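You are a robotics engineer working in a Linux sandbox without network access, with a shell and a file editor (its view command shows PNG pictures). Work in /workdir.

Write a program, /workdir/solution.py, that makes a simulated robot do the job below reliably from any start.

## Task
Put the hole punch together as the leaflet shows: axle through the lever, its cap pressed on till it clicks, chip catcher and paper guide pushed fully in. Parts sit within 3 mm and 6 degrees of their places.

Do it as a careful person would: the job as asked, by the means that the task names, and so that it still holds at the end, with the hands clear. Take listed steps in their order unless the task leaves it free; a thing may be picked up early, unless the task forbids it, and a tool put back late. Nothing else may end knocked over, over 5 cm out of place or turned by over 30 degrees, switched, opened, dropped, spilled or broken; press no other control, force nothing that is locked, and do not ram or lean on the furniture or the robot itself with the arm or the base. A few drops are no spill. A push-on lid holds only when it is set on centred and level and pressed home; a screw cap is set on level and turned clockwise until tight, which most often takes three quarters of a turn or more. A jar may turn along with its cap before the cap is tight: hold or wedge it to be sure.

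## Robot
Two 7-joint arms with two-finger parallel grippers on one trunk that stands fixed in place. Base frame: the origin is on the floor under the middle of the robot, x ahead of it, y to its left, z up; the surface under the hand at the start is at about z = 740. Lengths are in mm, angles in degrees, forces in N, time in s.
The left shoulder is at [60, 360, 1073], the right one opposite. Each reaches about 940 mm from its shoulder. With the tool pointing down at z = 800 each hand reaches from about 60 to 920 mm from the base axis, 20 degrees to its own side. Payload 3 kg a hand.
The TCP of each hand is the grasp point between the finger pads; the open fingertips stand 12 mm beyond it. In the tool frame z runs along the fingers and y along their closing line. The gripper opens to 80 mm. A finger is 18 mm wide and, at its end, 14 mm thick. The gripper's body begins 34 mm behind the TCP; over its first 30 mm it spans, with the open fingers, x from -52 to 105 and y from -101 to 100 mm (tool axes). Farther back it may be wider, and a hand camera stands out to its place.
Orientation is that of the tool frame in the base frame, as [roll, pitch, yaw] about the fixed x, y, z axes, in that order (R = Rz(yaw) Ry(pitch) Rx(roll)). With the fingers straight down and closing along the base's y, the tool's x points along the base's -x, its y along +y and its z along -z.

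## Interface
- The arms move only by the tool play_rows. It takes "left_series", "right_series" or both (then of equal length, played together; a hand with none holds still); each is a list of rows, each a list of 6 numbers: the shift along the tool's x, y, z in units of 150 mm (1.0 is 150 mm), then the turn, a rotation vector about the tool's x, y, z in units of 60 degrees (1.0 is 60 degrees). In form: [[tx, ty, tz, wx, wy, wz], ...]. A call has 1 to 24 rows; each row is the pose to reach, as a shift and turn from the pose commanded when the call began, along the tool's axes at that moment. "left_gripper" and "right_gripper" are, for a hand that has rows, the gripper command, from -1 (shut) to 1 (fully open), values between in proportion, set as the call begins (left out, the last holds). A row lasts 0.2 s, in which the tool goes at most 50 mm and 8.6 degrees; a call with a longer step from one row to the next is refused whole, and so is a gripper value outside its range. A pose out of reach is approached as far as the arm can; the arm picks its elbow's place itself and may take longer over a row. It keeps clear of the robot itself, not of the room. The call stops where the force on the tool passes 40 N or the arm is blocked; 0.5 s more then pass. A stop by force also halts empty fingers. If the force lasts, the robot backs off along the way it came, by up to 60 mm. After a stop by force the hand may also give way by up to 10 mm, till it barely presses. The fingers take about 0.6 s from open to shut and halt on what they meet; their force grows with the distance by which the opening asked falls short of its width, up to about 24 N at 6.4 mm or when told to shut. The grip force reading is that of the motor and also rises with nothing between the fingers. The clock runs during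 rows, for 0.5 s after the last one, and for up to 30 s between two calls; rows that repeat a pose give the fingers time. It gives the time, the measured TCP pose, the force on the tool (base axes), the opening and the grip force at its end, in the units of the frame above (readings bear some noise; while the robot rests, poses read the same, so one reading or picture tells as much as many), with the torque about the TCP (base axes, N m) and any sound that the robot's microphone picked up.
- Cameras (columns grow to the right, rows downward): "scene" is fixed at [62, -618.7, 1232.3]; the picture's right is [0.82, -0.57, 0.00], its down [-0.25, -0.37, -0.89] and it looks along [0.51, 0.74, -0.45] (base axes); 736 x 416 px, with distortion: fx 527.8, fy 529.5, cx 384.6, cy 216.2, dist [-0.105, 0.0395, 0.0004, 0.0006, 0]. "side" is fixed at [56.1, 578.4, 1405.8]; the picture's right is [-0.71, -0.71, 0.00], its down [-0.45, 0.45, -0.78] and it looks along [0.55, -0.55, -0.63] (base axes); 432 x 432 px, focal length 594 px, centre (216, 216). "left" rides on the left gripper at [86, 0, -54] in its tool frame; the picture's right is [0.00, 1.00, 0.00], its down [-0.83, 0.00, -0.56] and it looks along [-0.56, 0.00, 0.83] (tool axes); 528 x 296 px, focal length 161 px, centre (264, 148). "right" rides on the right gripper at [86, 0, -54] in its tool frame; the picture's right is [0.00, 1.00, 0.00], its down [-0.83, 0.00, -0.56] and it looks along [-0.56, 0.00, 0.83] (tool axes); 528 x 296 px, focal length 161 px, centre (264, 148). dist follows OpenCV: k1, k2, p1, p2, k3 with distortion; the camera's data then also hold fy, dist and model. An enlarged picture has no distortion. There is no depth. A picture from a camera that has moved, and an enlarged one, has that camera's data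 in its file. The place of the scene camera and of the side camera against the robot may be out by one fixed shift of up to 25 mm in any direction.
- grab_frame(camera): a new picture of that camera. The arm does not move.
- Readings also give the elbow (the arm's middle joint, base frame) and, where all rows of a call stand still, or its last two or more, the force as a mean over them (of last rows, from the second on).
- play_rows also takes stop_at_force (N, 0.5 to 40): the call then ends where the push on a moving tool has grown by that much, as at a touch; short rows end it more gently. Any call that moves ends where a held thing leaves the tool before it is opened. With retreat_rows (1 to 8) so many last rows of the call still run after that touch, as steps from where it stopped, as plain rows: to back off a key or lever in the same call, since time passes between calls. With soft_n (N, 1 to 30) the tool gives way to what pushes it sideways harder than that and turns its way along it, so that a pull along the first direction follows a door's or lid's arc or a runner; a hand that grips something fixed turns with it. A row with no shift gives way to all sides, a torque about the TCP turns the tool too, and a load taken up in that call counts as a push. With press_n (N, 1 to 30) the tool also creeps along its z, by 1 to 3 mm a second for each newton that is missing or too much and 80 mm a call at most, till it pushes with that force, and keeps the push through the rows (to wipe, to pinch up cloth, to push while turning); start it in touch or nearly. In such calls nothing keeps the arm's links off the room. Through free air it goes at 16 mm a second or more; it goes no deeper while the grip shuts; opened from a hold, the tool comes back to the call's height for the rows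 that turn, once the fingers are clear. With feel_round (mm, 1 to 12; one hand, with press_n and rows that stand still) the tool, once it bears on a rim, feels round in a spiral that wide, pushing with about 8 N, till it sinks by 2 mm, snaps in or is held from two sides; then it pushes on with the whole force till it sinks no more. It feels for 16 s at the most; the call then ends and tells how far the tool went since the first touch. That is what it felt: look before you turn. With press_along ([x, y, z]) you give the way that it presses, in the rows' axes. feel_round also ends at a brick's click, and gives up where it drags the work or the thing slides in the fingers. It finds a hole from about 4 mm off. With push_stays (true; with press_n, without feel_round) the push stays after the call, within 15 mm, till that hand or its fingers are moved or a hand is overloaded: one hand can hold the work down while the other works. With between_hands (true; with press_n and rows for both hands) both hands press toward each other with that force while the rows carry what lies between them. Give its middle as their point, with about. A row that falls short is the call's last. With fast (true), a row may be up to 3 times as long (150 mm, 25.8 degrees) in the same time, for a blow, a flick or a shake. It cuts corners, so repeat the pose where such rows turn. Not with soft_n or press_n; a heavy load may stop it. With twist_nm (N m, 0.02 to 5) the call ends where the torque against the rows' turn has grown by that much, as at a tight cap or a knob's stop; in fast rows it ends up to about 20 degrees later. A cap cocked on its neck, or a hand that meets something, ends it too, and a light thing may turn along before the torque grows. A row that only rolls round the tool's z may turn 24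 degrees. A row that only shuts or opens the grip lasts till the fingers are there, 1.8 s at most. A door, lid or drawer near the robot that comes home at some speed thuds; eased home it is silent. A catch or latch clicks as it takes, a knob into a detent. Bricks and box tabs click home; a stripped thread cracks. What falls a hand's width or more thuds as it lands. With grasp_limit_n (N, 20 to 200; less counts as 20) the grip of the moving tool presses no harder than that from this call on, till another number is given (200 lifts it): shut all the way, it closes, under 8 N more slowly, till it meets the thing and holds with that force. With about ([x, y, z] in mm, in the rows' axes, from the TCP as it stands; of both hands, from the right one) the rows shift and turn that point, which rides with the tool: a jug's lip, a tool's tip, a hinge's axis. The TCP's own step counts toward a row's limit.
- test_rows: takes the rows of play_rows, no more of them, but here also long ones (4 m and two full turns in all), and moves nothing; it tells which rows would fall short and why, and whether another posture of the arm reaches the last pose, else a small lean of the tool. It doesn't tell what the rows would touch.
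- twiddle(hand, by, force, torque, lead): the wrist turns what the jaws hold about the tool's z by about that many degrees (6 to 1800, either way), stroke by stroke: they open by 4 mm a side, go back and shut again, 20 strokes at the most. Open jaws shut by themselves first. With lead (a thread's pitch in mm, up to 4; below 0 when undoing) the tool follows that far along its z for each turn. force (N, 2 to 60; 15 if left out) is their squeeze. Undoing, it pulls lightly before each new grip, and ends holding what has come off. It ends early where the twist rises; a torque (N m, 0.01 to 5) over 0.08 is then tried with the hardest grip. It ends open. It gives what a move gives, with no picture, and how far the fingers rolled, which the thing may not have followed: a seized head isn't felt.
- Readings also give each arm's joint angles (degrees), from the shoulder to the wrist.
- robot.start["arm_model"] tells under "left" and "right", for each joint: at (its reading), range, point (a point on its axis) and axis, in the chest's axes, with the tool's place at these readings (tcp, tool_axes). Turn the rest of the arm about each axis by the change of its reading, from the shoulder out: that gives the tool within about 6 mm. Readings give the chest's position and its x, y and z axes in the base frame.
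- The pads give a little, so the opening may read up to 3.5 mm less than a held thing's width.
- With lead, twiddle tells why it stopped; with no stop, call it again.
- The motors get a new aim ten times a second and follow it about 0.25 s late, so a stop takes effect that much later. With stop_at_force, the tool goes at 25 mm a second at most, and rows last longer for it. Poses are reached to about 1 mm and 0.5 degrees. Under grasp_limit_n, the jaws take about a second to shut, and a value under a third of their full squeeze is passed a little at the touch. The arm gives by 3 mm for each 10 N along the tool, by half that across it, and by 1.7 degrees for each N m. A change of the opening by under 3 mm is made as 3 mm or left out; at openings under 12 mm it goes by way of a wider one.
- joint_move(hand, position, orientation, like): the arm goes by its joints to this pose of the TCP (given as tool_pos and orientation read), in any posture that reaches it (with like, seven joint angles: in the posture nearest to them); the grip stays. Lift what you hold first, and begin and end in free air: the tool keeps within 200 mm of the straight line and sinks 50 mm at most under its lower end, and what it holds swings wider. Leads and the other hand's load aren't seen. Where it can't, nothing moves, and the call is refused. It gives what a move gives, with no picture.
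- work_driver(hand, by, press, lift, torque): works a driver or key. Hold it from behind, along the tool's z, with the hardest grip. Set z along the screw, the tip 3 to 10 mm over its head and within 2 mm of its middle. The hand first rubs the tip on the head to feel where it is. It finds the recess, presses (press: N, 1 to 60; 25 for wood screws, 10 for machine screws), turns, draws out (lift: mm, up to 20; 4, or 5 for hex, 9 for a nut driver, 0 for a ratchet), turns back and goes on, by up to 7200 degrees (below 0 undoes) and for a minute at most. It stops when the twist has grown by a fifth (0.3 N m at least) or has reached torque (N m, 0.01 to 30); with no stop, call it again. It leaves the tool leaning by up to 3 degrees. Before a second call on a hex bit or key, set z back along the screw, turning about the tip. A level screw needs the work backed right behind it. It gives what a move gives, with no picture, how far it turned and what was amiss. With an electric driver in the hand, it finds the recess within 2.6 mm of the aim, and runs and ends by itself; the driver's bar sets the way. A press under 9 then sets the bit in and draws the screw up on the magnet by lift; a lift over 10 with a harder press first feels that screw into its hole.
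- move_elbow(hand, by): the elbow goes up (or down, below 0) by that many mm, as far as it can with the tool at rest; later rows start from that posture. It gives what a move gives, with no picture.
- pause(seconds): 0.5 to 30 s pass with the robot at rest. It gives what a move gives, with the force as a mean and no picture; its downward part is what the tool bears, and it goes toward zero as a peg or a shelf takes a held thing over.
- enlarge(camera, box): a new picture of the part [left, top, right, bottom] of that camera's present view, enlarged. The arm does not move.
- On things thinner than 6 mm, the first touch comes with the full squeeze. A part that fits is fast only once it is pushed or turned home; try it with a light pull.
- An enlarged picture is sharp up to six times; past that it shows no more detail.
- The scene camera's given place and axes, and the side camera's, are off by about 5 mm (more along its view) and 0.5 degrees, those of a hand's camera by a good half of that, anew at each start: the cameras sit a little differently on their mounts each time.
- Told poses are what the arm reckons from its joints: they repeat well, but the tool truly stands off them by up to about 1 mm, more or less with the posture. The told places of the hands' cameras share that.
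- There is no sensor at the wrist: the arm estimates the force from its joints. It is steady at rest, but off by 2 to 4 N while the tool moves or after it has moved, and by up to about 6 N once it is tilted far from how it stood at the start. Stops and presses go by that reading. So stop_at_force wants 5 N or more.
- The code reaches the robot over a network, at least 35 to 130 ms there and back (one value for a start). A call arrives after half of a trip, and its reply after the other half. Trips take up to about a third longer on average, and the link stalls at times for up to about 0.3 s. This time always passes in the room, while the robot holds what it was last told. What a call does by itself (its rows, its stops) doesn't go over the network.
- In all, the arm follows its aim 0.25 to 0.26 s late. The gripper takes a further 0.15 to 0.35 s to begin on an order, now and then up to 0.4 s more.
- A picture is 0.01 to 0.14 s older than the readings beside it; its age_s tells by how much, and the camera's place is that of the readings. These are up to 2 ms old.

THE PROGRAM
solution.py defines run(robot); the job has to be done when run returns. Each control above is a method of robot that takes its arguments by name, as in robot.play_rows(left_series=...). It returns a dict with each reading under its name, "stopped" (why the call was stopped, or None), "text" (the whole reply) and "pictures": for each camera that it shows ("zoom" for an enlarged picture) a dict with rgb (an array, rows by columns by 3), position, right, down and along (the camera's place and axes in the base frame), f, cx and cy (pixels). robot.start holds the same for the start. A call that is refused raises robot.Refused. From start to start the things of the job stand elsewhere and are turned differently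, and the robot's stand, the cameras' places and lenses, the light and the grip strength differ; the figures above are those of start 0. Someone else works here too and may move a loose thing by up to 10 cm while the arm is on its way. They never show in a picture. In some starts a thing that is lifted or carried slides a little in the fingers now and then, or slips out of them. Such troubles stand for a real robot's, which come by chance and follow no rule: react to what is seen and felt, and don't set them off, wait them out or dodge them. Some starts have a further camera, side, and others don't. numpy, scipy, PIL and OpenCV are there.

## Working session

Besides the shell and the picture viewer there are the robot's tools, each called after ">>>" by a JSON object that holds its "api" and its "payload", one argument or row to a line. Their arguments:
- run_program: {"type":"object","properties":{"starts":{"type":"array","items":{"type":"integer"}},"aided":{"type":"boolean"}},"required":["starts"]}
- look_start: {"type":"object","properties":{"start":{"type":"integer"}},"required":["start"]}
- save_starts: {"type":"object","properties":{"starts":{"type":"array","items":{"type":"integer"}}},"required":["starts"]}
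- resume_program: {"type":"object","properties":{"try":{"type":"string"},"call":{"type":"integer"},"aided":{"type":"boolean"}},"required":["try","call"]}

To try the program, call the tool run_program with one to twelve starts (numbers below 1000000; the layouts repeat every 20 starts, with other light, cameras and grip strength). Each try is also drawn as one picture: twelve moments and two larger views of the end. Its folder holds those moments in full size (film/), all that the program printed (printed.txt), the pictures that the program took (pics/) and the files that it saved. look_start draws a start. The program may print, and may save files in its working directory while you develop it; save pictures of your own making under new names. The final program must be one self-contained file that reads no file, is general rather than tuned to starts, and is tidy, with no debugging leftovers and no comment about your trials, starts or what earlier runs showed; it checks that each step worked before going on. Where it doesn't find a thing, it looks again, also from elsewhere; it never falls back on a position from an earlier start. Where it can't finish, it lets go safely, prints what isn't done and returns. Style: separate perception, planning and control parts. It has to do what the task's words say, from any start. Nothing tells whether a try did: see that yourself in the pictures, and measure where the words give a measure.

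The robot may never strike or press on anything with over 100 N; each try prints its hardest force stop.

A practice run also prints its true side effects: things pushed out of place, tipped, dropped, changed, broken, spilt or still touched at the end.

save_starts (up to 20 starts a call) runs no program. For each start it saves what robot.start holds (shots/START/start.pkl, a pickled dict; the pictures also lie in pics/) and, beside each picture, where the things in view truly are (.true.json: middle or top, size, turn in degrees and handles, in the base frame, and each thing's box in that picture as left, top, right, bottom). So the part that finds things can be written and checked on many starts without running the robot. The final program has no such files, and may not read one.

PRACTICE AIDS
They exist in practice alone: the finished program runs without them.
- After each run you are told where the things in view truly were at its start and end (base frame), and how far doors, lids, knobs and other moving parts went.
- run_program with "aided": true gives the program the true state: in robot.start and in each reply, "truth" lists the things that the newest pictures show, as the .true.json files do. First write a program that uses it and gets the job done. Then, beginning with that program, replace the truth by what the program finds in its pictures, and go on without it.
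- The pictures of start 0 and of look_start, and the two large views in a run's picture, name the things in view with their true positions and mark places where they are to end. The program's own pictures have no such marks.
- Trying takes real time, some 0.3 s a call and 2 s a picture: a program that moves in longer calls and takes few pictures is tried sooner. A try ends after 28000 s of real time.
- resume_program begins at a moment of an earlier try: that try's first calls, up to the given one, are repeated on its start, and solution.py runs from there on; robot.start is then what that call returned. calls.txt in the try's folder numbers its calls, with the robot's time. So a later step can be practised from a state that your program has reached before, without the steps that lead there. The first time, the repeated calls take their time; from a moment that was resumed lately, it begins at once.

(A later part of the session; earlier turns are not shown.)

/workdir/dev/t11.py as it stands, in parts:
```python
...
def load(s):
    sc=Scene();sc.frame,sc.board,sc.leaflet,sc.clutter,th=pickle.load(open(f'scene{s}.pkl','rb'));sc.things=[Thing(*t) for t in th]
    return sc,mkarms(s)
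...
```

View /workdir/runs/041_start239/film.png

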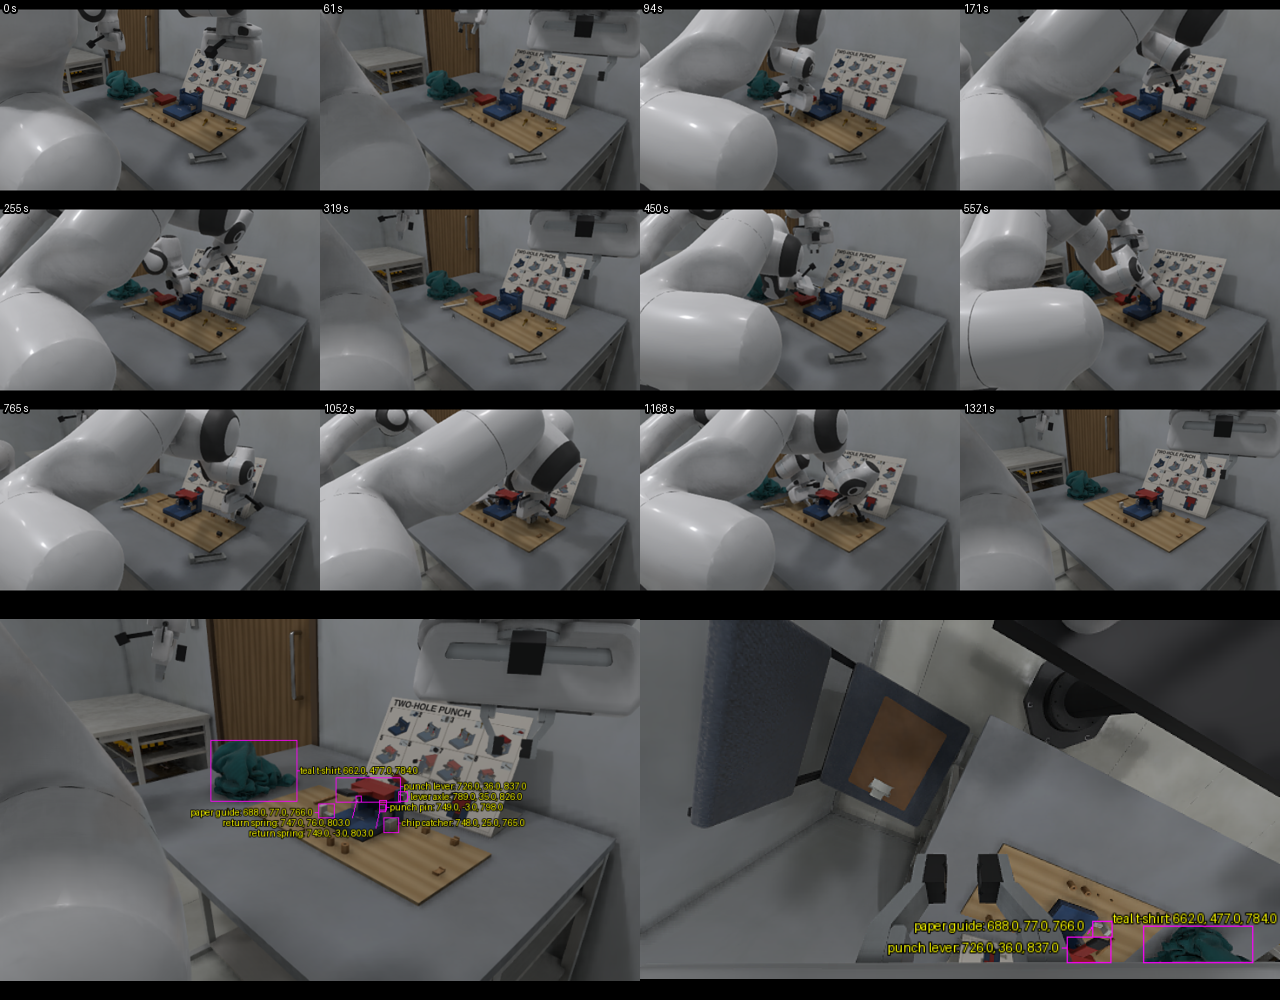

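View /workdir/runs/041_start238/film.png

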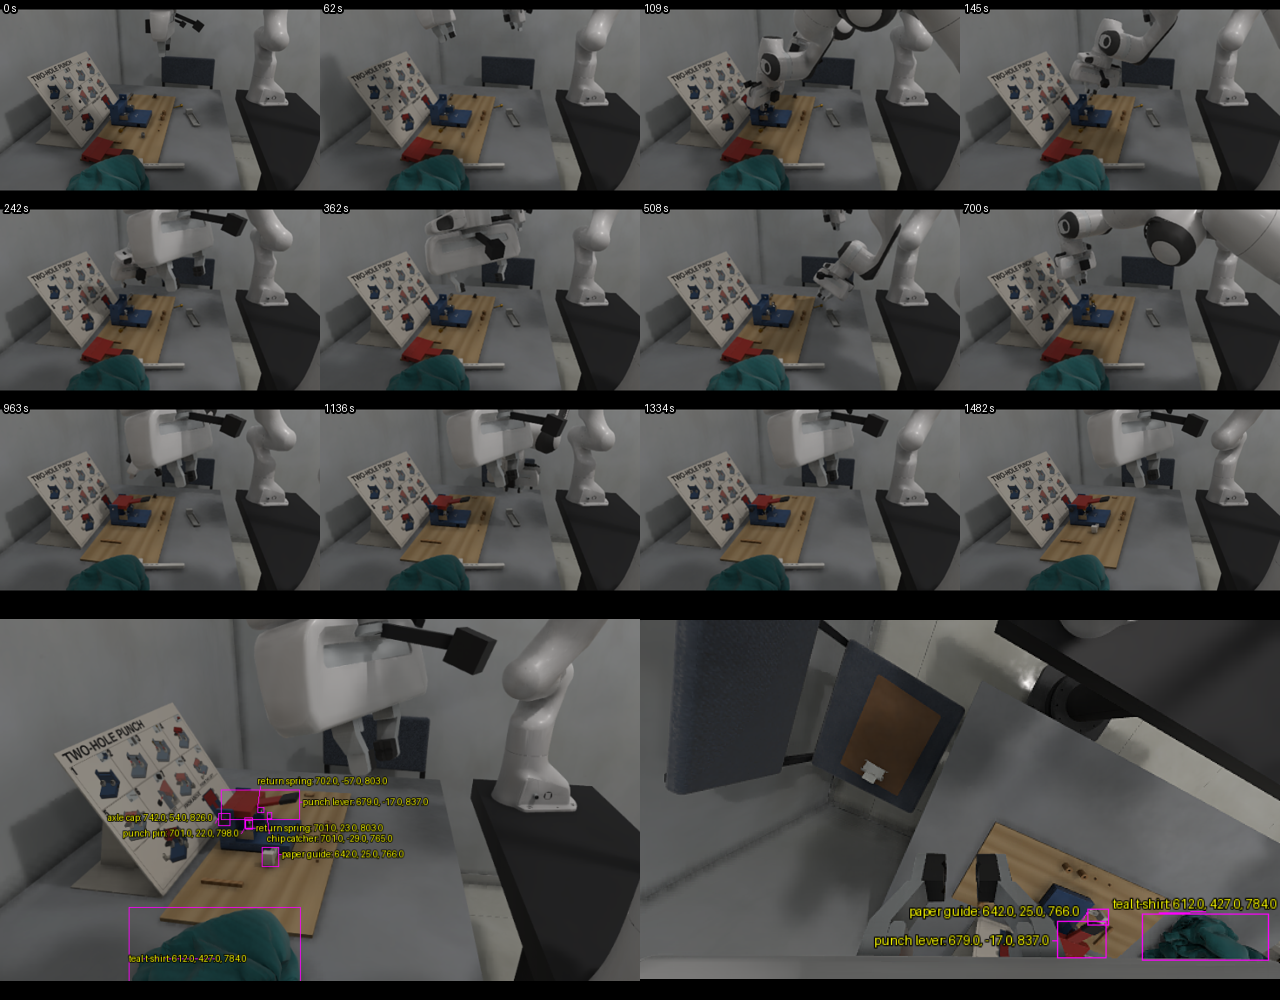

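```bash
cd /workdir; R=runs/041_start239; grep -n grab_frame $R/calls.txt | tr '\n' ' '; echo; N=$(grep grab_frame $R/calls.txt | tail -2 | head -1 | cut -d' ' -f1); sed -n "$((N-32)),${N}p" $R/calls.txt | tr '\n' ';'; echo; python3 - <<E
import glob,cv2,json,numpy as np
fs=[f for f in sorted(glob.glob('$R/pics/*.png')) if int(f.split('/')[-1].split('_')[0])<$N][-6:]
for f in fs: print(f,json.load(open(f[:-4]+'.json'))['position'])
ims=[cv2.resize(cv2.imread(f),(528,296))[::-1,::-1] for f in fs]
cv2.imwrite('/tmp/m.png',np.vstack([np.hstack(ims[:3]),np.hstack(ims[3:])]))
E
```

```text
19:19 21.3 s grab_frame 20:20 21.4 s grab_frame 25:25 27.2 s grab_frame 26:26 27.2 s grab_frame 55:55 108.0 s grab_frame 56:56 108.1 s grab_frame 592:592 1110.6 s grab_frame 593:593 1110.7 s grab_frame 
560 1032.6 s play_rows;561 1038.2 s play_rows;562 1040.0 s play_rows;563 1041.6 s play_rows;564 1042.5 s play_rows;565 1043.5 s play_rows;566 1044.5 s play_rows;567 1045.4 s play_rows;568 1046.4 s play_rows;569 1051.8 s play_rows;570 1054.7 s play_rows;571 1056.1 s play_rows;572 1057.7 s play_rows;573 1058.8 s play_rows;574 1064.3 s play_rows;575 1066.5 s play_rows;576 1071.4 s play_rows;577 1072.9 s move_elbow;578 1073.0 s enlarge;579 1078.4 s play_rows;580 1079.3 s play_rows;581 1079.4 s enlarge;582 1083.8 s play_rows;583 1085.1 s play_rows;584 1090.6 s play_rows;585 1092.7 s play_rows;586 1098.2 s play_rows;587 1100.6 s play_rows;588 1103.7 s play_rows;589 1105.5 s play_rows;590 1108.8 s play_rows;591 1110.6 s play_rows;592 1110.6 s grab_frame;
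runs/041_start239/pics/572_zoom.png [618.9, -302.3, 957.4]
runs/041_start239/pics/576_zoom.png [412.2, -193.5, 841.8]
runs/041_start239/pics/582_zoom.png [413.9, -192.9, 807.0]
runs/041_start239/pics/586_zoom.png [754.3, -250.2, 822.3]
runs/041_start239/pics/589_zoom.png [710.7, -14.9, 1059.0]
runs/041_start239/pics/590_zoom.png [710.7, -14.9, 1058.9]
```

View /tmp/m.png

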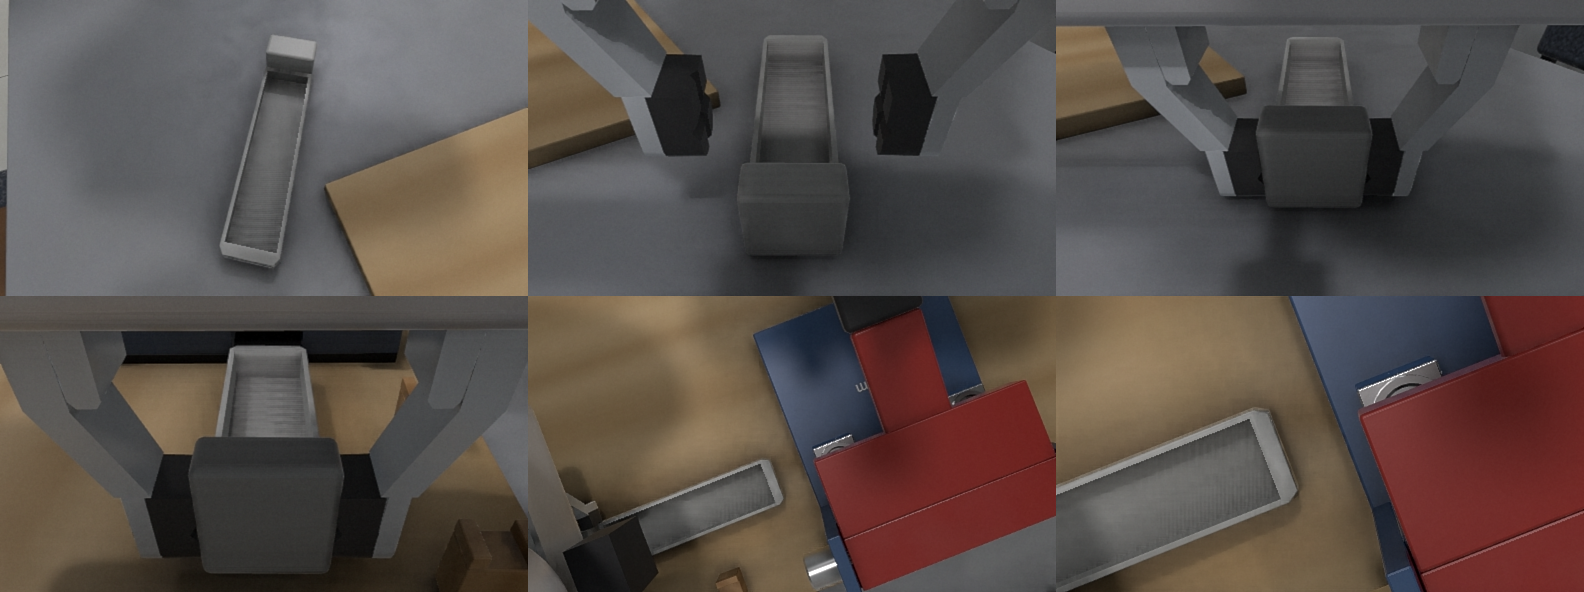

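```bash
cd /workdir; R=runs/041_start239; ls $R/pics | grep 'left.png'; python3 - <<E
import glob,cv2,json,numpy as np
N=int(sorted(glob.glob('$R/pics/*_left.png'))[-1].split('/')[-1].split('_')[0])
fs=[f for f in sorted(glob.glob('$R/pics/*.png')) if int(f.split('/')[-1].split('_')[0])<=N+1][-6:]
for f in fs: c=json.load(open(f[:-4]+'.json'));print(f,c['position'],c['along'])
ims=[cv2.resize(cv2.imread(f),(528,296))[::-1,::-1] for f in fs]
cv2.imwrite('/tmp/m.png',np.vstack([np.hstack(ims[:3]),np.hstack(ims[3:])]))
E
```

```text
000_left.png
022_left.png
029_left.png
067_left.png
641_left.png
runs/041_start239/pics/602_zoom.png [564.4, 38.0, 991.8] [0.6885, -0.2551, -0.6789]
runs/041_start239/pics/603_zoom.png [564.4, 37.9, 991.8] [0.6885, -0.2551, -0.6789]
runs/041_start239/pics/626_zoom.png [840.9, -129.1, 906.5] [-0.5624, 0.4744, -0.6772]
runs/041_start239/pics/629_zoom.png [670.8, -50.9, 933.6] [0.5294, -0.0026, -0.8484]
runs/041_start239/pics/641_left.png [618.2, 205.1, 1209.0] [0.2269, 0.0007, -0.974]
runs/041_start239/pics/642_right.png [618.3, -132.6, 1209.9] [0.2251, -0.0025, -0.9743]
```

View /tmp/m.png

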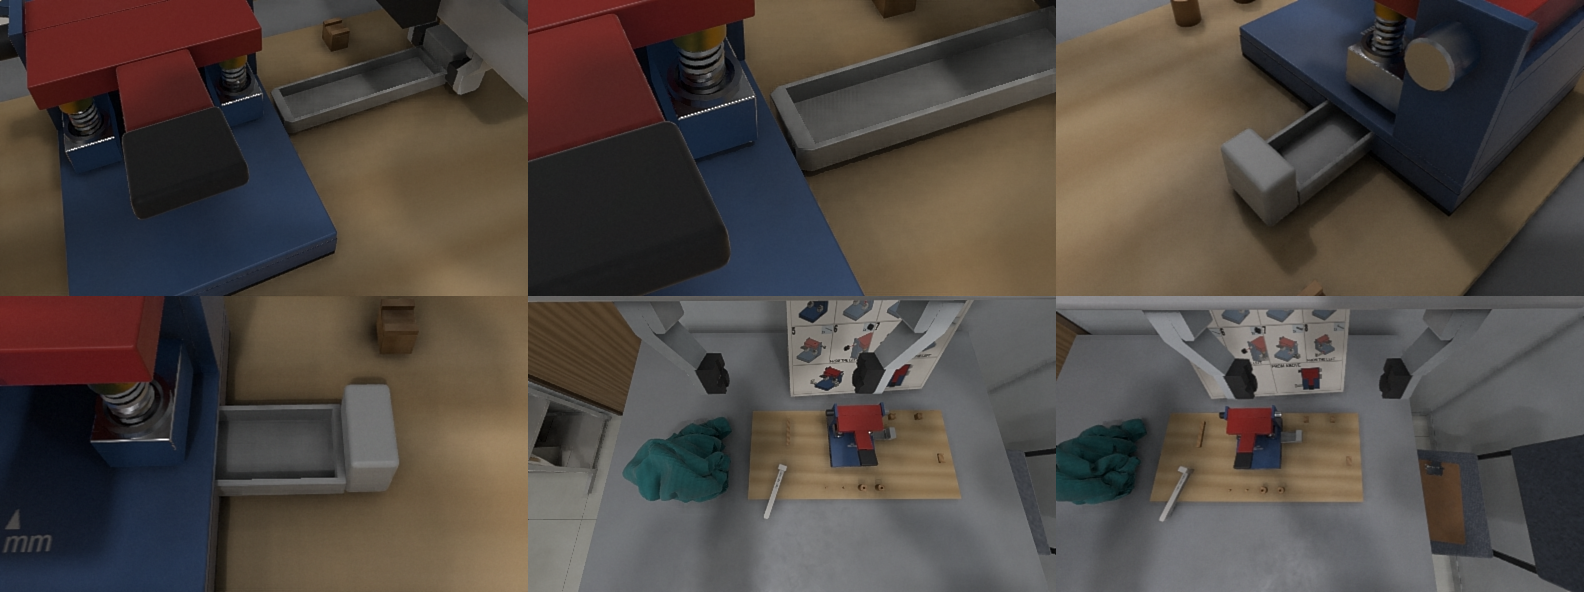

